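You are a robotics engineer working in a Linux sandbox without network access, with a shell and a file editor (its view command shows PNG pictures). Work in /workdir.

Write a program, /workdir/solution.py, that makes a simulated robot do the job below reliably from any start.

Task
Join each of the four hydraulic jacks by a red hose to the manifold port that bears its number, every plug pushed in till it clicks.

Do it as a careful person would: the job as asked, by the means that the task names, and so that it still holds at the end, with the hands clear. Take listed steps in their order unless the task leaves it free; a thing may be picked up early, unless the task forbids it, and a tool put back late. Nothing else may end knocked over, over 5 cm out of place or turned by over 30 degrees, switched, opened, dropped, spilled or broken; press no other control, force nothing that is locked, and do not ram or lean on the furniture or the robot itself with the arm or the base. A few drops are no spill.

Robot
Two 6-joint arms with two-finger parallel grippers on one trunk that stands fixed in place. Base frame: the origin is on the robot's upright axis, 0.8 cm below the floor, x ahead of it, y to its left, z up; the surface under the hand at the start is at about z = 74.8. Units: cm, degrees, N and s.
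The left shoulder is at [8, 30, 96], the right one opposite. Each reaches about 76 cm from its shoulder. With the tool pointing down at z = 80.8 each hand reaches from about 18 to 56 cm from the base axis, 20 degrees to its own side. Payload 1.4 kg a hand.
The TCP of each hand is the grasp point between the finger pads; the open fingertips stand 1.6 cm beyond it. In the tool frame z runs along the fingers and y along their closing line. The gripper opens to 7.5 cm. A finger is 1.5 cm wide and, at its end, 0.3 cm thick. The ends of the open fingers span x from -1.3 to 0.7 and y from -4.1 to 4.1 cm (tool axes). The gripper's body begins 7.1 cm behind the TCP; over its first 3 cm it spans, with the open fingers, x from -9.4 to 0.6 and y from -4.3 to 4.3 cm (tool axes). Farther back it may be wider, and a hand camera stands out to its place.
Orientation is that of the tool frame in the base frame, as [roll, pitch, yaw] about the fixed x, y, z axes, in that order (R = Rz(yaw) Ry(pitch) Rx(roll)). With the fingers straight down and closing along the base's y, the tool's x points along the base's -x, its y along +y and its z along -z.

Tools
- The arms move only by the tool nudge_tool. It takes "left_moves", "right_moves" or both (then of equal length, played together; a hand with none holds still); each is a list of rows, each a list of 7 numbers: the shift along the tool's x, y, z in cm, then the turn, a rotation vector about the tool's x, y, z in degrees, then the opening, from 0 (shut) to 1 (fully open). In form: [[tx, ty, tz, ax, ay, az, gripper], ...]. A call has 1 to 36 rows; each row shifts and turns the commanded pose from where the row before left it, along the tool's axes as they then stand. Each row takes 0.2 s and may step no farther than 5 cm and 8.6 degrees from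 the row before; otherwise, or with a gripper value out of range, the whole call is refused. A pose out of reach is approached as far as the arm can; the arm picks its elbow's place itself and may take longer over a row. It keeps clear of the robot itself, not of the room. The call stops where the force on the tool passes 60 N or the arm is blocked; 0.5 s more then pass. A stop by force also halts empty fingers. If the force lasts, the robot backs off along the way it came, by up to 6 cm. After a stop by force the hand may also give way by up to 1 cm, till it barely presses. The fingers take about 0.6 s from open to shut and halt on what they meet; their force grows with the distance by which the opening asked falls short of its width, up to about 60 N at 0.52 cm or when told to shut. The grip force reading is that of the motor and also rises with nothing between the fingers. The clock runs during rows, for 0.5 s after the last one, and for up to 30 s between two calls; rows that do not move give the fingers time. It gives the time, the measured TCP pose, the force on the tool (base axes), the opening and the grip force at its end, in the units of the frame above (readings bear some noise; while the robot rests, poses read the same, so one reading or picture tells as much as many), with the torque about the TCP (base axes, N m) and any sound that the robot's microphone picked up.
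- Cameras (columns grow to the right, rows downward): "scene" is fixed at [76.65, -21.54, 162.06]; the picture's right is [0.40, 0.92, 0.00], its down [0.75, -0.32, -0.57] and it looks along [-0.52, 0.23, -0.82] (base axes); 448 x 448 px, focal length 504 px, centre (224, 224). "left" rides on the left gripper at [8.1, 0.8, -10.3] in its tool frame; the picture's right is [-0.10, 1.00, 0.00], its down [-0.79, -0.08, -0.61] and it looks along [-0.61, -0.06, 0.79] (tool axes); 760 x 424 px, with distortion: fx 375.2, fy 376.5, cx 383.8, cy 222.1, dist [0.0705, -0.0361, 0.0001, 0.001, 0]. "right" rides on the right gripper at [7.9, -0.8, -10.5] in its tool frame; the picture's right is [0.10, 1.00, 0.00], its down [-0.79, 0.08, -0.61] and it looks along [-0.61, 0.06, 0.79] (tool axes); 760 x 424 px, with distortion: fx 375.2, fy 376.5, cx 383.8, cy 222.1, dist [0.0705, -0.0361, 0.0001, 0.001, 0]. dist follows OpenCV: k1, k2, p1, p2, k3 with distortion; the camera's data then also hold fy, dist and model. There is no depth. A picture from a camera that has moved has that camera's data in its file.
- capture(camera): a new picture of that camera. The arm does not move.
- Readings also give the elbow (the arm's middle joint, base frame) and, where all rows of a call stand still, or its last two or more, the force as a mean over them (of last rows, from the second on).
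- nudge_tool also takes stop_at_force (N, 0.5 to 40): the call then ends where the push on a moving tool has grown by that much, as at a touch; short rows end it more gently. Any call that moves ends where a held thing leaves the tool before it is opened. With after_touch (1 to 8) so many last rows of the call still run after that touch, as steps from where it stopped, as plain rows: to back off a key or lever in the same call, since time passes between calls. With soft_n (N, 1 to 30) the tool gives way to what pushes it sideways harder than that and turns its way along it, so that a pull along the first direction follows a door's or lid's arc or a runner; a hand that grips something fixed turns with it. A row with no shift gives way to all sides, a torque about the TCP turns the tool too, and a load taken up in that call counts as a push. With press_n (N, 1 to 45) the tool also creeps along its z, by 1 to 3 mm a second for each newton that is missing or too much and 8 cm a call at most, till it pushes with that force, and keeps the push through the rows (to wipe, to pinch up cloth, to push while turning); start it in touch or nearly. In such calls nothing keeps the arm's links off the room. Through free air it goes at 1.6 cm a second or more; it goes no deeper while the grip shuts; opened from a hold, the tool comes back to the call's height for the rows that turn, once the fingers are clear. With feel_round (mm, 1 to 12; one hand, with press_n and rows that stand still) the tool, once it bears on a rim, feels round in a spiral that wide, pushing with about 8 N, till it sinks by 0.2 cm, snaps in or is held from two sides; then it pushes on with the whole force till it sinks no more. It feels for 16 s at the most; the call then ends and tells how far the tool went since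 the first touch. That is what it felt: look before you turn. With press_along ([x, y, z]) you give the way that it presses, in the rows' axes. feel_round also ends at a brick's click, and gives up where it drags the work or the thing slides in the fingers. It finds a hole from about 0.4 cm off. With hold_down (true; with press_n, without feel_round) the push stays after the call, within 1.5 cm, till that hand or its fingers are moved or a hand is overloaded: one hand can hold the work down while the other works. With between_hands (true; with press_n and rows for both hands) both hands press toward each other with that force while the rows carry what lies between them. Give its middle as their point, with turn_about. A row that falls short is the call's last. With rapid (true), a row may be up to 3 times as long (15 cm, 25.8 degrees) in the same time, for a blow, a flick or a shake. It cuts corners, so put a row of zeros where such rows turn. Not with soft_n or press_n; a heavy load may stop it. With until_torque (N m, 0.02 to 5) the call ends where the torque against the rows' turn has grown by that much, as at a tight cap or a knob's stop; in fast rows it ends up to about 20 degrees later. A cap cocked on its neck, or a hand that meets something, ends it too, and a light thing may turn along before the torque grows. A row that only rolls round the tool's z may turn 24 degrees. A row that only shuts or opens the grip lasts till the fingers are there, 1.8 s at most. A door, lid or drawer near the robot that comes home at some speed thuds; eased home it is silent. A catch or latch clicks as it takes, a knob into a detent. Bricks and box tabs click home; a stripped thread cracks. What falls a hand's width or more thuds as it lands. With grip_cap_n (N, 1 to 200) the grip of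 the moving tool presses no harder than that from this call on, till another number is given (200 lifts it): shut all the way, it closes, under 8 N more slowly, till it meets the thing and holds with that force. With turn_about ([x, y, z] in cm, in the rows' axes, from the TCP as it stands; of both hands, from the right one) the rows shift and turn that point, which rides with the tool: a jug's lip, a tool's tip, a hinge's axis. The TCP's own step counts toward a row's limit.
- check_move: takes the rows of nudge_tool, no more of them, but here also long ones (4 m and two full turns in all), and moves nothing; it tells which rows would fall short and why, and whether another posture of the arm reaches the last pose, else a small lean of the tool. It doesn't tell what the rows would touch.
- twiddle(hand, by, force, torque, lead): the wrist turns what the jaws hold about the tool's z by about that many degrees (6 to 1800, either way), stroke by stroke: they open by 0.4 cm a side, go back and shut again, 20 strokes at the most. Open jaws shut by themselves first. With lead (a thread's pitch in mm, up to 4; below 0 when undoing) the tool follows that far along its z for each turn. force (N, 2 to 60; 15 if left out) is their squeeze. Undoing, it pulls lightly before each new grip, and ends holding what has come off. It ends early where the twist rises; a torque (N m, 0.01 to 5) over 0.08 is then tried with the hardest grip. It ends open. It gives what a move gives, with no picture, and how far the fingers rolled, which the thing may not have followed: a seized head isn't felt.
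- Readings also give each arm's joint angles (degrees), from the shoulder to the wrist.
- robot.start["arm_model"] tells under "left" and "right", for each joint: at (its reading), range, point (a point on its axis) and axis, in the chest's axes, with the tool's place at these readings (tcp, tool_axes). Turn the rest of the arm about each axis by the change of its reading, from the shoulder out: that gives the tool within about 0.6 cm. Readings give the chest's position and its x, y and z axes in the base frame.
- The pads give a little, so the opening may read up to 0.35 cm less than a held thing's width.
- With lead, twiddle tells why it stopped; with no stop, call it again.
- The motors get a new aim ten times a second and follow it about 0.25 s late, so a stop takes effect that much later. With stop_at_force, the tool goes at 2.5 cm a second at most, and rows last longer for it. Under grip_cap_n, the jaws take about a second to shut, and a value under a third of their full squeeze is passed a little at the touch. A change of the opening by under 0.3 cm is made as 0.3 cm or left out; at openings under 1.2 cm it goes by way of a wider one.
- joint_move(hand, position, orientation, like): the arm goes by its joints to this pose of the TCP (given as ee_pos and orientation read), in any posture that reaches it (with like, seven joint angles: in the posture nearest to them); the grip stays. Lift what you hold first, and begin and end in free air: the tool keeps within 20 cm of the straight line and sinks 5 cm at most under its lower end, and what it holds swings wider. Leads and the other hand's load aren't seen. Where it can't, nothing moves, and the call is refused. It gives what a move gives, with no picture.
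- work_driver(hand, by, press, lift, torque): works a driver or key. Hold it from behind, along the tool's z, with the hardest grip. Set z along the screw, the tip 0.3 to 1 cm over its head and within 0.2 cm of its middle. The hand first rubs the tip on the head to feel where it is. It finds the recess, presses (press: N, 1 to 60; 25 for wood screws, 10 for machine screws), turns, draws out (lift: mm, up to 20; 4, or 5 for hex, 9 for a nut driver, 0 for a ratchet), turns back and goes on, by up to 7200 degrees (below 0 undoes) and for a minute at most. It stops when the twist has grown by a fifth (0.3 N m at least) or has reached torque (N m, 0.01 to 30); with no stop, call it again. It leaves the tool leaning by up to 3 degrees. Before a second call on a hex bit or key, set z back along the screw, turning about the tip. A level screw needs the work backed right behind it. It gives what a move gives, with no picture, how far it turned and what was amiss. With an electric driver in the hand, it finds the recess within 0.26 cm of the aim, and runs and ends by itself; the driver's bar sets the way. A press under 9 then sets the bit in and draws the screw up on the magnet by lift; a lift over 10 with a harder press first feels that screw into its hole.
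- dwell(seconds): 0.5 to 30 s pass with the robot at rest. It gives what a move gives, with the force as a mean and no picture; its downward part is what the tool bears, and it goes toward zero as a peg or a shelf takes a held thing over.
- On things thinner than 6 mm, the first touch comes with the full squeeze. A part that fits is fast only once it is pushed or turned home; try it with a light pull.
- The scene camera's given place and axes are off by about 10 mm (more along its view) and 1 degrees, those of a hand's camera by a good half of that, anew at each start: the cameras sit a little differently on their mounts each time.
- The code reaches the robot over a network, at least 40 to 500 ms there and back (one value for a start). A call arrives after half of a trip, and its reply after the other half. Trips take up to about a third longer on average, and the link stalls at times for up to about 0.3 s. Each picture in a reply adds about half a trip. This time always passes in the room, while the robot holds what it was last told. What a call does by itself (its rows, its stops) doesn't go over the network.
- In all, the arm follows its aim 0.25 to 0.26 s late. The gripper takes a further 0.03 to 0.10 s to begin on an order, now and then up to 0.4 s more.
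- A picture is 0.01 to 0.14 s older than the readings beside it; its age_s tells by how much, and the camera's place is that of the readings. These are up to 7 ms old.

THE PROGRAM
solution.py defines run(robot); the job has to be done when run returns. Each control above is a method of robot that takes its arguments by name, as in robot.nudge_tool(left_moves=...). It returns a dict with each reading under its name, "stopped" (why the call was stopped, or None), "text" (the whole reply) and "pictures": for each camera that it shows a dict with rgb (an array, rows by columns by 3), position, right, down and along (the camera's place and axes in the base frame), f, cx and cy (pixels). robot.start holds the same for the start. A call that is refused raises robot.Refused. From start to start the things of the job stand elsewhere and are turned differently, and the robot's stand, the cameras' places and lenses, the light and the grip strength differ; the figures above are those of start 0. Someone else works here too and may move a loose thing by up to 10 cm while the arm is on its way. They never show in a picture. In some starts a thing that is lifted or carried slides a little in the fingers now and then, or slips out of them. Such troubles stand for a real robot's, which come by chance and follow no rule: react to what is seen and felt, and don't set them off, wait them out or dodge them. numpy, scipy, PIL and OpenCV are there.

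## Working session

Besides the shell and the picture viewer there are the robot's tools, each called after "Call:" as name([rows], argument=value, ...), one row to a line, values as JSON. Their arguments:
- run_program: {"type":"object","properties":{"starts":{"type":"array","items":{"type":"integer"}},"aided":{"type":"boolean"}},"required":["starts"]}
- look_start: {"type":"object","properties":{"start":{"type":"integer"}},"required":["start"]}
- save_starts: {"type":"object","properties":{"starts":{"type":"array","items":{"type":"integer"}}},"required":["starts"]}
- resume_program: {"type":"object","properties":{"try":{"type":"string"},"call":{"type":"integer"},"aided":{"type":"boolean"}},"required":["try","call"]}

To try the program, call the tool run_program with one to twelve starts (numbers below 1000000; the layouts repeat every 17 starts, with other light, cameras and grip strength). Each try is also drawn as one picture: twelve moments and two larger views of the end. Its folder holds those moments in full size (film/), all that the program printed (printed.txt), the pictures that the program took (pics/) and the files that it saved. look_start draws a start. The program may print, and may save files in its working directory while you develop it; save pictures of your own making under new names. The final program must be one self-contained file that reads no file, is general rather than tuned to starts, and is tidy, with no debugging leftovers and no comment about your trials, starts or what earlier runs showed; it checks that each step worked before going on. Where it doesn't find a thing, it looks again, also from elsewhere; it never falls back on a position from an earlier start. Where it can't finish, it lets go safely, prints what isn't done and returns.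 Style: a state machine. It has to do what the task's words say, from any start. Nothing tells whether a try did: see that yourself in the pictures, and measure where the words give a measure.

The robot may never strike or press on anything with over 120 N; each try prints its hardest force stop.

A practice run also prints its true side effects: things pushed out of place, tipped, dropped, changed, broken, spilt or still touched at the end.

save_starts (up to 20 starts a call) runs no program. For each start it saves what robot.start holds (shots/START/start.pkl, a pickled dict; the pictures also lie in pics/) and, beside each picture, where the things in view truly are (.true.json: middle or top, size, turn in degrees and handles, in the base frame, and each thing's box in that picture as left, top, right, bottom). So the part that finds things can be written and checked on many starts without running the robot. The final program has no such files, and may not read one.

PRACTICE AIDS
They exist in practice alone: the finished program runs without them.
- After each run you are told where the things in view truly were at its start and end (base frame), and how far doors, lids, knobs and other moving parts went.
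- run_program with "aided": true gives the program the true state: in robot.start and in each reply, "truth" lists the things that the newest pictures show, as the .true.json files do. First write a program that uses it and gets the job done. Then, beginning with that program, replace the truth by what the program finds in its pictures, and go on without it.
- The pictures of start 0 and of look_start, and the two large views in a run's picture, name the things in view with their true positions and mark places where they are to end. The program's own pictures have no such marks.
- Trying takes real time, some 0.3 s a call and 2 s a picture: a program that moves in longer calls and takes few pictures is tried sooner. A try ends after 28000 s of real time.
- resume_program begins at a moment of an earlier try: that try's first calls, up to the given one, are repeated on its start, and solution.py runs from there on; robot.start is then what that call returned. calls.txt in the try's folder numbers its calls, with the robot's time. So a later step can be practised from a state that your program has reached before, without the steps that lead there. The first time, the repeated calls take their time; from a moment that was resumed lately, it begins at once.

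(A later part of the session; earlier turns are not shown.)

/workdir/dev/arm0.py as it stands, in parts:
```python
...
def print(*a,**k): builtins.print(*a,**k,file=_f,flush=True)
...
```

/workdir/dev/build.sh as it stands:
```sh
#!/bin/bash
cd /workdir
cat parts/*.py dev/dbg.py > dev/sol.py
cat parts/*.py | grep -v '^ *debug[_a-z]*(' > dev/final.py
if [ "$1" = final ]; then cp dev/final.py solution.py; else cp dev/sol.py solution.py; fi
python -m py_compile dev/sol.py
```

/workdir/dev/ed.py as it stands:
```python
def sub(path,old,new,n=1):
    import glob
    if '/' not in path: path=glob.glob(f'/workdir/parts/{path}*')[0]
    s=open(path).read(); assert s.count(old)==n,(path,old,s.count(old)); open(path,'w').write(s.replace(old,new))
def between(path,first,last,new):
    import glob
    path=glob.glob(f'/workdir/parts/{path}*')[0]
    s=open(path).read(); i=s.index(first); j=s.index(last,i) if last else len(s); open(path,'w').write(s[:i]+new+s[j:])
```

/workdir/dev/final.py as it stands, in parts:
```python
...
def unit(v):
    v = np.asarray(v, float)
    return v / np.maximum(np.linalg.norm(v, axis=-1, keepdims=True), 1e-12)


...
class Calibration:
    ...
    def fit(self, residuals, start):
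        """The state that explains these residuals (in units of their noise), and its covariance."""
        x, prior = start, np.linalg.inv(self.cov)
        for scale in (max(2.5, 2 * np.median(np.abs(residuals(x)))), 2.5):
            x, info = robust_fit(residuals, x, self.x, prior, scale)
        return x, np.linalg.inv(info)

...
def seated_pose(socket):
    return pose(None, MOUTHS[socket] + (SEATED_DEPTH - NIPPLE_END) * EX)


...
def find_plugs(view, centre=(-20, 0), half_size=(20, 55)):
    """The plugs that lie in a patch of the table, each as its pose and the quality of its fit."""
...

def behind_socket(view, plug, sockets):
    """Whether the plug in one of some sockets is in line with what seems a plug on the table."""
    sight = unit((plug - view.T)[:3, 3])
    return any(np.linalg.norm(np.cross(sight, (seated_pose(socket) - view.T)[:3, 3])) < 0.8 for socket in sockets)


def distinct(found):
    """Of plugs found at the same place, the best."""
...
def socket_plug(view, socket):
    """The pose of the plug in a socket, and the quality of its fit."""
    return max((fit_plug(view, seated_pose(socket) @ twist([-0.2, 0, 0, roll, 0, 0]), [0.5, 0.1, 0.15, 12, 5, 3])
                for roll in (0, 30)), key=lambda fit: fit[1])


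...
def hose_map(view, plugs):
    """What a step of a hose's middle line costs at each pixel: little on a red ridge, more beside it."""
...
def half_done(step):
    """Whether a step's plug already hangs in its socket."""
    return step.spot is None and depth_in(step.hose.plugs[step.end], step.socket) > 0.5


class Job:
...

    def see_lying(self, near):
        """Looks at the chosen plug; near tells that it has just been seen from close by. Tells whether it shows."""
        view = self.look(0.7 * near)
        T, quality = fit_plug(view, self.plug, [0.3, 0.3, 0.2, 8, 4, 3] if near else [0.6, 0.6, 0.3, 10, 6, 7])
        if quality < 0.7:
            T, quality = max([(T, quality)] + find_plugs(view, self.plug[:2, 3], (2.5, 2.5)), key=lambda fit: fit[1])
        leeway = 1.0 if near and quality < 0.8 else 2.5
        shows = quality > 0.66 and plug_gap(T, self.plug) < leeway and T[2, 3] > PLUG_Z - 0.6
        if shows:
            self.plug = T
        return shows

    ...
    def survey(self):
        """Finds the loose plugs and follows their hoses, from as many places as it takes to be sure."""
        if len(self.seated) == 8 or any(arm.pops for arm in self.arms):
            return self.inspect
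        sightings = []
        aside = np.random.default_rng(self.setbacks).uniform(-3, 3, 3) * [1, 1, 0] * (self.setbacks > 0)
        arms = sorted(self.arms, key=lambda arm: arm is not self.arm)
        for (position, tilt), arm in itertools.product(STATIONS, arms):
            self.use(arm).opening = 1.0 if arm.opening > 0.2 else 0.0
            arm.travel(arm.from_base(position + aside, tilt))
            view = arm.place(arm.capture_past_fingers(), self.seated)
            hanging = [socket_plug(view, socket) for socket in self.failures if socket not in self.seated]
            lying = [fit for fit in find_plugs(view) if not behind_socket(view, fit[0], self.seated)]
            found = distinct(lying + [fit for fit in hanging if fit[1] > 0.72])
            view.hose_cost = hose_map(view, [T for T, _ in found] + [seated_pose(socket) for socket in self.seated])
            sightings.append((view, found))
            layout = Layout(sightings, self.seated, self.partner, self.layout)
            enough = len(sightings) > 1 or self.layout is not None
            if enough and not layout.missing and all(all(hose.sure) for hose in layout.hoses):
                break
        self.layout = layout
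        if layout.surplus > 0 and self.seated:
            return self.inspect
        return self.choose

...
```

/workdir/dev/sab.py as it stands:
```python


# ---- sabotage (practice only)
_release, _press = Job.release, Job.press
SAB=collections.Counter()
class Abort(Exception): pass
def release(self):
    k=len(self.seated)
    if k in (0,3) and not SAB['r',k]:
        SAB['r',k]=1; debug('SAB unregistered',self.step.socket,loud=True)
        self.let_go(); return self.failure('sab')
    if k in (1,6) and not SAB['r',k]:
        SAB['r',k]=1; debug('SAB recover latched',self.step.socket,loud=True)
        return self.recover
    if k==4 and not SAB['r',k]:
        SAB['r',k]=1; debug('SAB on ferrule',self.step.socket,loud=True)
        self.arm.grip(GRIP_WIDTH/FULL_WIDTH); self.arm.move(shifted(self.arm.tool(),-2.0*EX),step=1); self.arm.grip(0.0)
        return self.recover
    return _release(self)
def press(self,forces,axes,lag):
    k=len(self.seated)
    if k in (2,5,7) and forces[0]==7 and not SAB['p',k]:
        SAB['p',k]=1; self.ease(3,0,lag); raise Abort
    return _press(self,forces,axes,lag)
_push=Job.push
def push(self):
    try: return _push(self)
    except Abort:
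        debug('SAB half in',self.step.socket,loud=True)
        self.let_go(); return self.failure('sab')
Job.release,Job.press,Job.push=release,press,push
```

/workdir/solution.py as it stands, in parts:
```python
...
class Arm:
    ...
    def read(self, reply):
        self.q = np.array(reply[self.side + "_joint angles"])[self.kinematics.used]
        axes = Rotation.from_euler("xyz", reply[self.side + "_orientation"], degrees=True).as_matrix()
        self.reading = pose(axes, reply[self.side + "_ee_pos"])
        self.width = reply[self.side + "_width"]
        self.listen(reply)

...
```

```bash
cd /workdir; cat > /tmp/e2.py <<'EOF'
from ed import *
sub('e_survey','''def behind_socket(view, plug, sockets):
    """Whether the plug in one of some sockets is in line with what seems a plug on the table."""
    sight = unit((plug - view.T)[:3, 3])
    return any(np.linalg.norm(np.cross(sight, (seated_pose(socket) - view.T)[:3, 3])) < 0.8 for socket in sockets)
''','''def in_line_with(view, plug, others):
    """Whether one of some other plugs is in the line of sight to what seems a plug on the table."""
    sight = unit((plug - view.T)[:3, 3])
    return any(np.linalg.norm(np.cross(sight, (other - view.T)[:3, 3])) < 0.8 for other in others)
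''')
sub('h_job','''            hanging = [socket_plug(view, socket) for socket in self.failures if socket not in self.seated]
            lying = [fit for fit in find_plugs(view) if not behind_socket(view, fit[0], self.seated)]
            found = distinct(lying + [fit for fit in hanging if fit[1] > 0.72])
            view.hose_cost = hose_map(view, [T for T, _ in found] + [seated_pose(socket) for socket in self.seated])
''','''            found = self.loose_plugs(view)
            view.hose_cost = hose_map(view, [T for T, _ in found] + [seated_pose(socket) for socket in self.seated])
''')
sub('h_job','''    def see_lying(self, near):
''','''    def loose_plugs(self, view):
        """The plugs that lie on the table, and those that a failed step has left hanging in a socket."""
        fits = [socket_plug(view, socket) for socket in self.failures if socket not in self.seated]
        hanging = [fit for fit in fits if fit[1] > 0.72]
        raised = [T for T, _ in hanging] + [seated_pose(socket) for socket in self.seated]
        return distinct(hanging + [fit for fit in find_plugs(view) if not in_line_with(view, fit[0], raised)])

    def see_lying(self, near):
''')
sub('h_job','step.socket) > 0.5\n','step.socket) > 0\n')
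EOF
PYTHONPATH=/workdir/dev python /tmp/e2.py; grep -n behind_socket parts/*.py
sed -i "s/if k in (0,3) and/if k in (3,) and/; s/if k in (1,6) and/if k in (6,) and/; s/if k==4 and/if k==44 and/; s/if k in (2,5,7) and forces\[0\]==7/if k in (0,1,2,5,7) and forces[0]==(7 if k%2 else 11)/" dev/sab.py
bash dev/build.sh; cat dev/sab.py >> solution.py; python -m py_compile solution.py; awk 'length>120' dev/final.py
```

```text
(no output)
```

Call:
run_program(starts=[241,244,250])

```text
start 241: the program ran to its end; ended at 801 s after 650 calls; force stops 0; side effects: none; picture: runs/035_start241/film.png
truly, at the start (base frame, cm): red hydraulic hose middle [27.9, 25.1, 75.5]; hose plug middle [38.6, 19.9, 75.9], turned -102.0 degrees; hose plug middle [39.8, 25.8, 75.9], turned -102.0 degrees; red hydraulic hose middle [28.4, 4.2, 75.5]; hose plug middle [34.0, -6.1, 75.9], turned -134.0 degrees; hose plug middle [38.6, -2.1, 75.9], turned -137.0 degrees; red hydraulic hose middle [37.0, -14.3, 75.5]; hose plug middle [49.4, -10.8, 75.9], turned -97.0 degrees; hose plug middle [47.1, -21.1, 75.9], turned -94.0 degrees; red hydraulic hose middle [37.7, -31.9, 75.5]; hose plug middle [48.5, -27.1, 75.9], turned -81.0 degrees; hose plug middle [49.5, -33.0, 75.9], turned -81.0 degrees; top plate middle [39.1, 36.9, 76.1], turned -83.0 degrees
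truly, at the end (base frame, cm): red hydraulic hose middle [38.8, 10.3, 78.6]; hose plug middle [50.2, 0.3, 79.8], turned -84.0 degrees; hose plug middle [47.3, 22.8, 79.8], turned -81.0 degrees; red hydraulic hose middle [37.9, 7.6, 78.4]; hose plug middle [49.6, 4.9, 79.8], turned -83.0 degrees; hose plug middle [48.5, 13.9, 79.8], turned -82.0 degrees; red hydraulic hose middle [40.9, -14.6, 78.0]; hose plug middle [51.4, -8.8, 79.8], turned -83.0 degrees; hose plug middle [52.6, -17.9, 79.8], turned -82.0 degrees; red hydraulic hose middle [42.3, -16.8, 78.7]; hose plug middle [50.8, -4.3, 79.8], turned -81.0 degrees; hose plug middle [53.8, -26.7, 79.8], turned -84.0 degrees; top plate middle [39.1, 36.9, 76.1], turned -83.0 degrees
168 SAB half in 0
172 SETBACK sab
253 SAB half in 3
257 SETBACK sab
360 SAB half in 7
364 SETBACK sab
450 SAB unregistered 5
453 SETBACK sab
488 TUG True
532 MISS 6
589 SAB half in 3
593 SETBACK sab
668 SAB recover latched 2
672 SETBACK the plug slipped out of the fingers
704 TUG True
741 SAB half in 1
744 SETBACK sab
All four jacks are joined to their ports.
801 0:34 4:19 7:34 5:28 6:28m 3:28 2:28 1:28 views 230 real 1186 cpu 162

start 244: the program ran to its end; ended at 868 s after 670 calls; force stops 0; side effects: none; picture: runs/035_start244/film.png
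truly, at the start (base frame, cm): red hydraulic hose middle [29.9, 27.3, 74.4]; hose plug middle [41.6, 32.1, 74.8], turned -53.0 degrees; hose plug middle [33.0, 39.7, 74.8], turned -28.0 degrees; red hydraulic hose middle [27.3, 8.7, 74.7]; hose plug middle [36.5, 14.5, 74.9], turned -24.0 degrees; hose plug middle [34.8, 17.4, 74.8], turned -55.0 degrees; red hydraulic hose middle [27.4, -3.3, 74.5]; hose plug middle [38.1, -0.1, 74.8], turned 114.0 degrees; hose plug middle [38.2, -4.6, 74.9], turned 74.0 degrees; red hydraulic hose middle [31.5, -12.2, 74.4]; hose plug middle [43.4, -11.7, 74.8], turned -102.0 degrees; hose plug middle [42.1, -17.5, 74.8], turned -102.0 degrees; top plate middle [39.5, 51.3, 74.9], turned -88.0 degrees; gear wheel middle [23.8, 56.4, 74.5], turned -68.0 degrees
truly, at the end (base frame, cm): red hydraulic hose middle [36.5, 24.9, 77.6]; hose plug middle [46.9, 13.9, 78.6], turned -90.0 degrees; hose plug middle [46.3, 36.5, 78.6], turned -87.0 degrees; red hydraulic hose middle [35.7, 23.4, 76.9]; hose plug middle [46.7, 18.4, 78.6], turned -88.0 degrees; hose plug middle [46.5, 27.6, 78.7], turned -89.0 degrees; red hydraulic hose middle [36.1, -0.2, 77.4]; hose plug middle [47.5, -4.5, 78.6], turned 92.0 degrees; hose plug middle [47.2, 4.7, 78.6], turned 92.0 degrees; red hydraulic hose middle [37.4, -2.4, 78.2]; hose plug middle [47.1, 9.2, 78.6], turned -87.0 degrees; hose plug middle [47.8, -13.4, 78.6], turned -89.0 degrees; gear wheel middle [23.8, 56.4, 74.5], turned -68.0 degrees; top plate middle [39.5, 51.3, 74.9], turned -88.0 degrees
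135 SAB half in 0
139 SETBACK sab
224 SAB half in 2
227 SETBACK sab
308 SAB half in 3
311 SETBACK sab
396 SAB unregistered 1
400 SETBACK sab
434 TUG True
549 SETBACK a plug stays hemmed in
622 SAB half in 5
626 SETBACK sab
734 SAB recover latched 4
737 SETBACK the plug slipped out of the fingers
774 TUG True
814 SAB half in 6
817 SETBACK sab
All four jacks are joined to their ports.
868 0:28 2:19 3:34 1:34 7:28 5:28 4:19 6:28 views 221 real 1250 cpu 169

start 250: the program ran to its end; ended at 721 s after 628 calls; force stops 0; side effects: none; picture: runs/035_start250/film.png
truly, at the start (base frame, cm): red hydraulic hose middle [27.6, 24.4, 73.6]; hose plug middle [39.5, 24.6, 74.1], turned -74.0 degrees; hose plug middle [37.8, 30.4, 74.1], turned -74.0 degrees; red hydraulic hose middle [25.9, 15.7, 73.6]; hose plug middle [36.7, 10.9, 74.1], turned -99.0 degrees; hose plug middle [37.7, 16.8, 74.1], turned -99.0 degrees; red hydraulic hose middle [35.1, -9.8, 73.6]; hose plug middle [39.7, 1.0, 74.1], turned -39.0 degrees; hose plug middle [44.8, -2.7, 74.1], turned -36.0 degrees; red hydraulic hose middle [28.8, -21.5, 73.6]; hose plug middle [40.8, -19.7, 74.1], turned -98.0 degrees; hose plug middle [39.0, -28.7, 74.1], turned -110.0 degrees; top plate middle [39.0, 43.8, 74.2], turned -86.0 degrees; gear wheel middle [23.2, 48.2, 73.8], turned -66.0 degrees
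truly, at the end (base frame, cm): red hydraulic hose middle [37.1, 17.3, 77.0]; hose plug middle [48.0, 6.7, 77.9], turned -87.0 degrees; hose plug middle [46.4, 29.3, 77.9], turned -84.0 degrees; red hydraulic hose middle [36.1, 14.9, 76.3]; hose plug middle [47.7, 11.3, 77.9], turned -86.0 degrees; hose plug middle [47.0, 20.3, 78.0], turned -86.0 degrees; red hydraulic hose middle [37.7, -7.7, 76.3]; hose plug middle [48.6, -2.5, 77.9], turned -86.0 degrees; hose plug middle [49.3, -11.6, 77.9], turned -86.0 degrees; red hydraulic hose middle [39.1, -10.0, 77.0]; hose plug middle [48.3, 2.0, 77.9], turned -84.0 degrees; hose plug middle [50.0, -20.5, 77.9], turned -87.0 degrees; gear wheel middle [23.2, 48.2, 73.8], turned -66.0 degrees; top plate middle [39.0, 43.8, 74.2], turned -86.0 degrees
86 SAB half in 2
90 SETBACK sab
164 SAB half in 0
167 SETBACK sab
285 SAB half in 3
288 SETBACK sab
365 SAB unregistered 1
368 SETBACK sab
403 TUG True
522 SAB half in 7
526 SETBACK sab
597 SAB recover latched 4
600 SETBACK the plug slipped out of the fingers
632 TUG True
670 SAB half in 6
673 SETBACK sab
All four jacks are joined to their ports.
721 2:28 0:34 3:28 1:28 5:28 7:34 4:28 6:28 views 221 real 1086 cpu 149
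```

```bash
cd /workdir; cp -r parts old/parts_035; bash dev/build.sh final; awk 'length>120' solution.py; grep -n "debug\|open(\|pickle\|print(" solution.py; python -m pyflakes solution.py 2>&1 | head; wc solution.py; cat parts/a_geometry.py parts/b_rig.py
```

```text
1931:        print("All four jacks are joined to their ports.")
1937:        print(f"Not done: {trouble}. Still without a plug: {left or 'none' if self.number else 'all jacks and ports'}.")
python3.13: No module named pyflakes
 1947 12785 99659 solution.py
"""Joins each of four hydraulic jacks by a red hose to the manifold port with its number.

The states of the job (class Job, at the end):

    locate -> survey -> choose -> grasp -> carry -> align -> push -> release -> survey ... -> inspect -> finish

drag and lay make room for a plug, withdraw follows a missed socket and recover a poor grip or a slip.
Lengths are in cm, angles in degrees and forces in N; a pose is a 4 x 4 matrix.
"""
import collections
import copy
import functools
import itertools
import operator
import re

import cv2
import numpy as np
from scipy import ndimage
from scipy.optimize import linear_sum_assignment
from scipy.spatial.distance import cdist
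from scipy.spatial.transform import Rotation

# ---------------------------------------------------------------- geometry

EX, EY, EZ = np.eye(3)


def rot(vector):
    """Rotation matrix of a rotation vector in degrees."""
    return cv2.Rodrigues(np.radians(np.asarray(vector, float)))[0]


def rotvec(matrix):
    return Rotation.from_matrix(matrix).as_rotvec(degrees=True)


def pose(rotation=None, position=(0, 0, 0)):
    T = np.eye(4)
    if rotation is not None:
        T[:3, :3] = rotation
    T[:3, 3] = position
    return T


def twist(values):
    """Pose of a shift (three values, cm) and a turn (three values, degrees)."""
    return pose(rot(values[3:6]), values[:3])


def inv(T):
    return pose(T[:3, :3].T, -T[:3, :3].T @ T[:3, 3])


def apply(T, points):
    return np.asarray(points, float) @ T[:3, :3].T + T[:3, 3]


def shifted(T, shift):
    return pose(T[:3, :3], T[:3, 3] + shift)


def unit(v):
    v = np.asarray(v, float)
    return v / np.maximum(np.linalg.norm(v, axis=-1, keepdims=True), 1e-12)


def wrap(angle):
    return (angle + 180) % 360 - 180


def hand_axes(tilt, yaw=0.0):
    """Fingers down, tipped forward by tilt, heading along yaw."""
    return rot(EZ * yaw) @ rot(-EY * tilt) @ np.diag([-1.0, 1.0, -1.0])


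def robust_fit(residuals, x0, prior_mean, prior_info, scale, rounds=6):
    """Gauss-Newton fit with Cauchy weights and a Gaussian prior; gives the estimate and its information."""
    x = np.array(x0, float)
    for _ in range(rounds):
        r = residuals(x)
        J = np.stack([(residuals(x + step) - r) / 1e-3 for step in np.eye(len(x)) * 1e-3], -1)
        w = 1 / (1 + (r / scale) ** 2)
        info = J.T @ (J * w[:, None]) + prior_info
        step = np.linalg.solve(info, J.T @ (w * r) + prior_info @ (x - prior_mean))
        x = x - step
        if np.abs(step).max() < 2e-3:
            break
    return x, info


class View:
    """A picture with its lens model; T is the camera's pose in the frame that it is used in."""

    def __init__(self, picture):
        self.rgb = np.asarray(picture["rgb"], np.uint8)
        axes = np.array([picture["right"], picture["down"], picture["along"]], float).T
        self.given = pose(Rotation.from_matrix(axes).as_matrix(), picture["position"])
        self.T = self.given
        self.K = np.array([[picture["f"], 0, picture["cx"]],
                           [0, picture.get("fy", picture["f"]), picture["cy"]], [0, 0, 1]], float)
        self.dist = np.array(picture.get("dist", np.zeros(5)), float)
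        self.size = np.array(self.rgb.shape[1::-1])
        self.clear = np.ones(self.rgb.shape[:2], np.uint8)

    def project(self, points, T=None):
        T = self.T if T is None else T
        q = (np.asarray(points, float) - T[:3, 3]) @ T[:3, :3]
        depth = np.maximum(q[..., 2], 0.05)
        x, y = q[..., 0] / depth, q[..., 1] / depth
        k1, k2, p1, p2, k3 = self.dist
        r2 = np.minimum(x * x + y * y, 2.0)
        k = 1 + r2 * (k1 + r2 * (k2 + r2 * k3))
        u = x * k + 2 * p1 * x * y + p2 * (r2 + 2 * x * x)
        v = y * k + 2 * p2 * x * y + p1 * (r2 + 2 * y * y)
        return np.stack([u * self.K[0, 0] + self.K[0, 2], v * self.K[1, 1] + self.K[1, 2]], -1)

    def rays(self, pixels):
        flat = cv2.undistortPoints(np.asarray(pixels, float).reshape(-1, 1, 2), self.K, self.dist).reshape(-1, 2)
        return unit(np.c_[flat, np.ones(len(flat))] @ self.T[:3, :3].T)

    def sees(self, pixels, margin=0):
        """Whether pixels lie in the picture and are not behind the fingers."""
        inside = np.all((pixels >= margin) & (pixels <= self.size - 1 - margin), -1)
        at = np.clip(np.rint(pixels), 0, self.size - 1).astype(int)
        return inside & (self.clear[at[..., 1], at[..., 0]] > 0)


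def sample(image, pixels):
    """Bilinear samples of an image at an array of pixel positions of any shape."""
    flat = np.asarray(pixels, np.float32).reshape(-1, 2)
    count = len(flat)
    flat = np.concatenate([flat, np.zeros((-count % 1024, 2), np.float32)]).reshape(-1, 1024, 2)
    values = cv2.remap(image, flat, None, cv2.INTER_LINEAR, borderMode=cv2.BORDER_REPLICATE)
    return values.reshape((-1,) + image.shape[2:])[:count].reshape(pixels.shape[:-1] + image.shape[2:])


# ---------------------------------------------------------------- the rig
# Rig frame: origin midway along the line of the socket mouths, x into the sockets, y to the left, z up.

TABLE_Z = -4.8
TOP_HEIGHT = 74.7  # of the table in the base frame, roughly
ARM_LENGTH = 50.0  # the search for the rig begins so far ahead
SOCKET_Y = np.array([25.0, 16.0, 6.9, 2.3, -2.3, -6.9, -16.0, -25.0])
IS_JACK = np.abs(SOCKET_Y) > 10
JACK_RADIUS = 3.2
MOUTHS = np.outer(SOCKET_Y, EY)
LABELS = MOUTHS + np.where(IS_JACK[:, None], [1.74, 0, 2.79], [3.23, 0, 2.96])
LABEL_SIZE = np.where(IS_JACK, 2.35, 2.23)
# The numerals 1 to 4, side by side.
GLYPHS = """
.....+##+..... ..-++##++-.... ....++##++-... .......+##+...
...-+####-.... .-#######+-... ..-########-.. ......-####-..
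..-######-.... .+##+--+##+... ..+##+--+##+.. ......+####-..
..+#--+##-.... -##+...-##+... .-##+...-###.. .....+#####-..
..--..+##-.... ----....+#+... ..---....###.. ....-##-+##-..
......+##-.... .......-##+... ........-##+.. ....+#+.+##-..
......+##-.... .......+##-... .....---###-.. ...+##..+##-..
......+##-.... .....-+##+.... .....+###+-... ..-##-..+##-..
......+##-.... ....-###+..... .....+####+... ..+#+...+##-..
......+##-.... ...-###+...... .......-+##+.. .+##....+##-..
......+##-.... ..-###-....... .........+##-. .###++++###+-.
......+##-.... .-###-........ .--+-....+##-. -############-
......+##-.... -###-......... .+##+....###-. .+++++++###++.
..----###----. +###+----+-... .-###+--+###.. ........+##-..
.-+#########+. +##########-.. ..-########-.. ........+##-..
.-+#########+. +#########+... ...-++###+-... ........+##-..
"""


def label_template(number, size, scale, bow=(0, 0)):
    """A white label with its number and a little of the darker ground, at scale pixels to the cm.

    On a round jack the label's sides seem shifted: by bow (right, down) at 1 cm from its middle."""
    rows = [line.split()[number - 1] for line in GLYPHS.split("\n") if line]
    card = np.full((26, 26), 0.1, np.float32)
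    card[2:24, 2:24] = 1
    left = 7 if number == 2 else 6
    card[5:21, left:left + 14] = [[1 - 0.3 * ".-+#".index(c) for c in row] for row in rows]
    side = 2 * int(0.59 * size * scale) + 1
    grid = (np.indices((side, side))[::-1].transpose(1, 2, 0) - side // 2) / scale
    return cv2.GaussianBlur(sample(card, (grid - grid[..., :1] ** 2 * bow) * 22 / size + 12.5), (0, 0), 0.6)


def mouth_template(scale):
    """The dark bore in a socket's steel face."""
    half = int(0.72 * scale)
    radius = np.hypot(*(np.indices((2 * half + 1,) * 2) - half)) / scale
    return np.clip((radius - 0.45) * scale / 1.5 + 0.5, 0, 1).astype(np.float32)


def front_grid(centre, half_width, half_height, scale):
    """Points of an upright patch that faces the robot."""
    across = np.arange(-int(half_width * scale), int(half_width * scale) + 1) / scale
    down = np.arange(-int(half_height * scale), int(half_height * scale) + 1) / scale
    return np.asarray(centre) - across[None, :, None] * EY - down[:, None, None] * EZ


def match_shown(patch, shown, template):
    """Normalised correlation of a template with those pixels of a patch that show; 0 where too few do.

    The template's top rows don't count, since the edge over a label may be lit or dark."""
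    def total(image, weights):
        return cv2.matchTemplate(image.astype(np.float32), weights.astype(np.float32), cv2.TM_CCORR)

    patch, ones = (patch - patch.mean()) * shown, np.ones_like(template)
    ones[:len(ones) // 9] = 0
    template = template * ones
    count = np.maximum(total(shown, ones), 1)
    seen, model = total(patch, ones), total(shown, template)
    spread = (total(patch ** 2, ones) - seen ** 2 / count) * (total(shown, template ** 2) - model ** 2 / count)
    score = (total(patch, template) - seen * model / count) / np.sqrt(np.maximum(spread, count))
    return np.where(count > 0.62 * ones.sum(), score, 0)


def match_patch(view, image, centre, templates, reach, scale):
    """Looks for upright templates within reach of a point; gives the best pixel and each template's score."""
    half = templates[0].shape[0] // 2
    grid = front_grid(centre, (half + 0.5) / scale + reach, (half + 0.5) / scale + reach, scale)
    pixels = view.project(grid)
    patch, shown = sample(image, pixels), view.sees(pixels, 1)
    maps = [match_shown(patch, shown, template) for template in templates]
    scores = np.array([m.max() for m in maps])
    best = np.pad(maps[int(scores.argmax())], 1)
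    row, col = np.unravel_index(best.argmax(), best.shape)
    if scores.max() <= 0 or not best[row - 1:row + 2, col - 1:col + 2].all():
        return None, scores * 0
    peak = [0.5 * (a - c) / min(a - 2 * b + c, -1e-6)
            for a, b, c in (best[row, col - 1:col + 2], best[row - 1:row + 2, col])]
    return view.project(grid[row + half - 1, col + half - 1] - (peak[0] * EY + peak[1] * EZ) / scale), scores


def rig_marks(view, reach, plugged=()):
    """Finds labels and empty bores near where view.T puts them.

    Gives their rig points, their pixels and, by socket, how well each number fits its label."""
    scale = 14
    colour = view.rgb.astype(np.float32)
    blue, grey = cv2.GaussianBlur(colour[..., 2], (0, 0), 0.6), cv2.GaussianBlur(colour.mean(2), (0, 0), 0.6)
    points, pixels, readings = [], [], {}
    for socket in range(8):
        to_camera = view.T[:3, 3] - LABELS[socket]
        if -to_camera[0] < 0.35 * np.linalg.norm(to_camera) or not view.sees(view.project(LABELS[socket]), -40):
            continue
        bow = IS_JACK[socket] * np.clip(to_camera[1:] / to_camera[0], -1.4, 1.4) / (2 * JACK_RADIUS)
        numbers = [label_template(n, LABEL_SIZE[socket], scale, bow) for n in (1, 2, 3, 4)]
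        pixel, scores = match_patch(view, blue, LABELS[socket], numbers, reach, scale)
        if scores.max() > 0.72:
            points.append(LABELS[socket])
            pixels.append(pixel)
            readings[socket] = scores
        if socket not in plugged:
            pixel, scores = match_patch(view, grey, MOUTHS[socket], [mouth_template(scale)], min(reach, 0.8), scale)
            if scores.max() > 0.72:
                points.append(MOUTHS[socket])
                pixels.append(pixel)
    return np.reshape(points, (-1, 3)), np.reshape(pixels, (-1, 2)), readings


def search_rig(view):
    """Searches a whole picture for the row of labels, with no guess but that it stands ahead, within reach.

    view.T is in the base frame. Gives rig points and their pixels, or None."""
    scale, height = 8, TOP_HEIGHT + 7.3
    blue = cv2.GaussianBlur(view.rgb[..., 2].astype(np.float32), (0, 0), 0.6)
    grid = front_grid([ARM_LENGTH + 3, 0, height], 50, 17, scale)
    pixels = view.project(grid)
    patch = sample(blue, pixels)
    score = np.zeros(patch.shape, np.float32)
    for size, number in itertools.product((1.7, 2.0, 2.3, 2.65, 3.05), (1, 2, 3, 4)):
        template = label_template(number, size, scale)
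        half = template.shape[0] // 2
        inner = score[half:-half, half:-half]
        np.maximum(inner, cv2.matchTemplate(patch, template, cv2.TM_CCOEFF_NORMED), out=inner)
    peaks = (score == ndimage.maximum_filter(score, 13)) & (score > 0.6) & view.sees(pixels, 4)
    order = np.argsort(-score[peaks])[:12]
    spots, worth = pixels[peaks][order], score[peaks][order]
    if len(spots) < 3:
        return None
    rays = view.rays(spots)
    level = view.T[:3, 3] + rays * ((height - view.T[2, 3]) / np.minimum(rays[:, 2], -0.05))[:, None]
    best, best_pairs = 0, None
    for (a, b), (i, j) in itertools.product(itertools.permutations(range(len(spots)), 2),
                                            itertools.combinations(range(8), 2)):
        seen, model = (level[a] - level[b])[:2], (LABELS[i] - LABELS[j])[:2]
        stretch = complex(*seen) / complex(*model)
        middle = complex(*level[a, :2]) - stretch * complex(*LABELS[i, :2])
        if not (0.75 < abs(stretch) < 1.3 and abs(np.angle(stretch, deg=True)) < 35 and abs(middle.imag) < 22):
            continue
        expected = middle + stretch * (LABELS[:, 0] + 1j * LABELS[:, 1])
        gaps = np.abs(expected[:, None] - (level[:, 0] + 1j * level[:, 1]))
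        pairs = [(k, gaps[k].argmin()) for k in range(8) if gaps[k].min() < 1.3]
        total = sum(worth[n] * (1 - 0.3 * gaps[k, n]) for k, n in pairs)
        if total > best:
            best, best_pairs = total, pairs
    if best_pairs is None or len(best_pairs) < 5:
        return None
    return LABELS[[k for k, _ in best_pairs]], spots[[n for _, n in best_pairs]]
```

```bash
cd /workdir; cat parts/c_model.py; python - <<'EOF'
import ast,re
src=open('/workdir/solution.py').read(); t=ast.parse(src)
names=set()
for n in ast.walk(t):
    if isinstance(n,(ast.FunctionDef,ast.ClassDef)): names.add(n.name)
for n in t.body:
    if isinstance(n,ast.Assign):
        for x in ast.walk(n.targets[0]):
            if isinstance(x,ast.Name): names.add(x.id)
    if isinstance(n,(ast.Import,ast.ImportFrom)):
        for a in n.names: names.add(a.asname or a.name)
print('unused:',[n for n in names if len(re.findall(r'\b'+n+r'\b',src))<2])
EOF
```

```text
# ---------------------------------------------------------------- arm model and its calibration

FULL_WIDTH = 7.5
# A finger's outline as its camera sees it: tool x, distance outward from the pad, tool z.
FINGER = np.array([[0.62, 2.06, -4.33], [0.61, 0.75, -1.16], [0.61, 0.26, 1.61], [0.52, 0, 1.6], [-0.5, 0, 1.56],
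                   [-3.9, 0.05, -2.1]])


def on_finger(points, side, width):
    return (np.asarray(points, float) + EY * width / 2) * [1, side, 1]


def finger_edges(width):
    """Points on both fingers' outlines and the outlines' directions there, in the tool frame."""
    points, tangents = [], []
    for side in (-1, 1):
        corners = on_finger(FINGER, side, width)
        for a, b, count in zip(corners, corners[1:], (8, 8, 2, 3, 12)):
            points.append(a + np.outer((np.arange(count) + 0.5) / count, b - a))
            tangents.append(np.tile(side * unit(b - a), (count, 1)))
    return np.vstack(points), np.vstack(tangents)


def edge_normals(view, points, tangents, T=None):
    pixels = view.project(points, T)
    along = unit(view.project(points + 0.02 * tangents, T) - pixels)
    return pixels, np.stack([-along[..., 1], along[..., 0]], -1)


def mask_fingers(view, seat, width, margin):
    """Marks the part of a hand's picture that its own gripper hides."""
    root = [0.5, 0, -7.5]
    faces = ([[0.5, 2.6, -7.5], [0.5, 2.6, -5.3], *FINGER[:4], root], [*FINGER[3:], [-9, 0, -5.5], [-9, 0, -7.5], root],
             [[0.5, 2.6, -5.9], [0.5, -3.7, -5.9], [0.5, -3.7, -7.5], [0.5, 2.6, -7.5]])
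    hidden = np.zeros_like(view.clear)
    for side, face in itertools.product((-1, 1), faces):
        corners = on_finger(face, side, width)
        rim = np.vstack([np.linspace(a, b, 6) for a, b in zip(corners, np.roll(corners, -1, 0))])
        cv2.fillPoly(hidden, [np.rint(view.project(rim, seat)).astype(np.int32)], 1)
    view.clear = 1 - cv2.dilate(hidden, cv2.getStructuringElement(cv2.MORPH_ELLIPSE, (2 * margin + 1,) * 2))


class Kinematics:
    """The arm as its readings describe it, in the base frame."""

    def __init__(self, start, side):
        model = start["arm_model"][side]
        self.used = [i for i, axis in enumerate(model["axis"]) if np.linalg.norm(axis) > 0.5]
        chest = pose(np.array(start["chest axes"]).T, start["chest position"])
        self.home = np.array(model["at"])[self.used]
        self.limits = np.array(model["range"])[self.used]
        self.points = apply(chest, np.array(model["point"])[self.used])
        self.axes = unit(np.array(model["axis"])[self.used] @ chest[:3, :3].T)
        self.tool = chest @ pose(Rotation.from_matrix(np.array(model["tool_axes"]).T).as_matrix(), model["tcp"])

    def forward(self, q):
        """The tool's pose, and the joints' points and axes."""
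        T = np.eye(4)
        points, axes = [], []
        for point, axis, angle in zip(self.points, self.axes, q - self.home):
            points.append(apply(T, point))
            axes.append(T[:3, :3] @ axis)
            R = rot(axis * angle)
            T = T @ pose(R, point - R @ point)
        return T @ self.tool, np.array(points), np.array(axes)

    def toward(self, target, q):
        """The joints' step from some angles toward a pose, and how far off that pose is."""
        T, points, axes = self.forward(q)
        error = np.r_[target[:3, 3] - T[:3, 3], 20 * np.radians(rotvec(target[:3, :3] @ T[:3, :3].T))]
        J = np.vstack([np.cross(axes, T[:3, 3] - points).T, 20 * axes.T])
        return np.degrees(np.linalg.solve(J.T @ J + 0.3 * np.eye(len(q)), J.T @ error)), np.linalg.norm(error)

    def inverse(self, target, q):
        """Joint angles for a pose, and by how many degrees they stay inside their ranges."""
        q = np.array(q, float)
        for _ in range(40):
            step, gap = self.toward(target, q)
            if gap < 0.01:
                return q, min((q - self.limits[:, 0]).min(), (self.limits[:, 1] - q).min())
            q += step * min(1, 20 / np.abs(step).max())
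        return q, -180.0


class Calibration:
    """What lies between the readings and the truth, kept by a Kalman filter on marks in the pictures.

    State: the base's pose in the rig frame, the joints' offsets, the camera's seat, the joints' present play."""

    BASE, OFFSET, SEAT, PLAY = slice(0, 6), slice(6, 12), slice(12, 18), slice(18, 24)
    PLAY_SPREAD = np.array([0.2, 0.25, 0.25, 0.4, 0.4, 0.4])

    def __init__(self, kinematics):
        self.kinematics = kinematics
        self.x = np.r_[-ARM_LENGTH, 0, TABLE_Z - TOP_HEIGHT, np.zeros(21)]
        spread = np.r_[10, 10, 2, 0.3, 0.3, 20, 1, 1.5, 1.5, 2.5, 2.5, 2.5, 0.5, 0.5, 1, [0.5] * 3, self.PLAY_SPREAD]
        self.cov = np.diag(spread ** 2)

    def to_rig(self, q, x=None):
        """Takes a pose that rides on the hand from the readings' frame to the rig frame."""
        x = self.x if x is None else x
        true = self.kinematics.forward(q + x[self.OFFSET] + x[self.PLAY])[0]
        return twist(x[self.BASE]) @ true @ inv(self.kinematics.forward(q)[0])

    def camera(self, view, x=None):
        x = self.x if x is None else x
        return self.to_rig(view.q, x) @ view.given @ twist(x[self.SEAT])

    def forget_play(self, keep=0.0):
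        self.x[self.PLAY] *= keep
        self.cov[self.PLAY] *= keep
        self.cov[:, self.PLAY] *= keep
        self.cov[self.PLAY, self.PLAY] += np.diag((1 - keep ** 2) * self.PLAY_SPREAD ** 2)

    def fit(self, residuals, start):
        """The state that explains these residuals (in units of their noise), and its covariance."""
        x, prior = start, np.linalg.inv(self.cov)
        for scale in (max(2.5, 2 * np.median(np.abs(residuals(x)))), 2.5):
            x, info = robust_fit(residuals, x, self.x, prior, scale)
        return x, np.linalg.inv(info)

    def observe_rig(self, view, plugged=(), first=None):
        """Sets view.T from the rig's marks and learns from them. Gives the marks' count and the labels' readings."""
        def misses(x):
            return view.project(points, self.camera(view, x)) - pixels

        x = self.x
        if first is not None:
            points, pixels = first
            x = self.fit(lambda x: misses(x).ravel() / 2, x)[0]
        for reach, noise in ((1.8, 1.2), (0.5, 0.5)):
            view.T = self.camera(view, x)
            points, pixels, readings = rig_marks(view, reach, plugged)
            if len(points) < 2 and not readings:
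                view.T = self.camera(view)
                return 0, {}
            x, cov = self.fit(lambda x: misses(x).ravel() / noise, x)
        self.x, self.cov = x, cov
        view.T = self.camera(view)
        debug_set(view, marks=(points, pixels, np.linalg.norm(misses(x), axis=1)))
        return int((np.linalg.norm(misses(x), axis=1) < 2).sum()), readings

    def observe_fingers(self, view, seat, width):
        """Learns the camera's seat from the outline of the open fingers. Tells whether they were made out."""
        grey = cv2.GaussianBlur(view.rgb.astype(np.float32).mean(2), (0, 0), 0.7)
        level = np.log(grey + 20)
        points, tangents = finger_edges(width)
        normals = edge_normals(view, points, tangents, seat)[1]
        shift = np.zeros(3)
        for span in (2.0, 0.5, 0.12):
            shifts = shift + np.array(list(itertools.product(np.linspace(-span, span, 15), repeat=3)))
            pixels, across = view.project(points - shifts[:, None], seat), normals * max(2, 5 * span)
            contrast = np.clip(sample(level, pixels + across) - sample(level, pixels - across), -0.5, 0.5).mean(1)
            shift = shifts[contrast.argmax()]
        if contrast.max() < 0.25:
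            return False
        x = self.x.copy()
        x[self.SEAT] = np.r_[seat[:3, :3].T @ shift, 0, 0, 0]
        for reach in (4, 2):
            pixels, normals = edge_normals(view, points, tangents, seat @ twist(x[self.SEAT]))
            steps = np.arange(-reach, reach + 0.1, 0.25)
            line = pixels[:, None] + normals[:, None] * steps[:, None]
            rise = sample(grey, line + 0.75 * normals[:, None]) - sample(grey, line - 0.75 * normals[:, None])
            found, good = pixels + normals * steps[rise.argmax(1), None], rise.max(1) > 8
            x, cov = self.fit(lambda x: np.sum((view.project(points, seat @ twist(x[self.SEAT])) - found) * normals,
                                               1)[good] / 0.5, x)
        self.x, self.cov = x, cov
        return True

unused: []
```

```bash
cd /workdir; cat > /tmp/e3.py <<'EOF'
from ed import *
sub('a_geometry','''drag and lay make room for a plug, withdraw follows a missed socket and recover a poor grip or a slip.
''','''drag and lay make room for a plug, withdraw follows a missed socket and recover a poor grip or a slip;
regrasp goes on with a plug that was left hanging in its socket.
''')
EOF
PYTHONPATH=/workdir/dev python /tmp/e3.py; bash dev/build.sh final; awk 'length>120' solution.py; md5sum solution.py
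```

```text
83a89d1941a888fe015af3e609dd9bd1  solution.py
```

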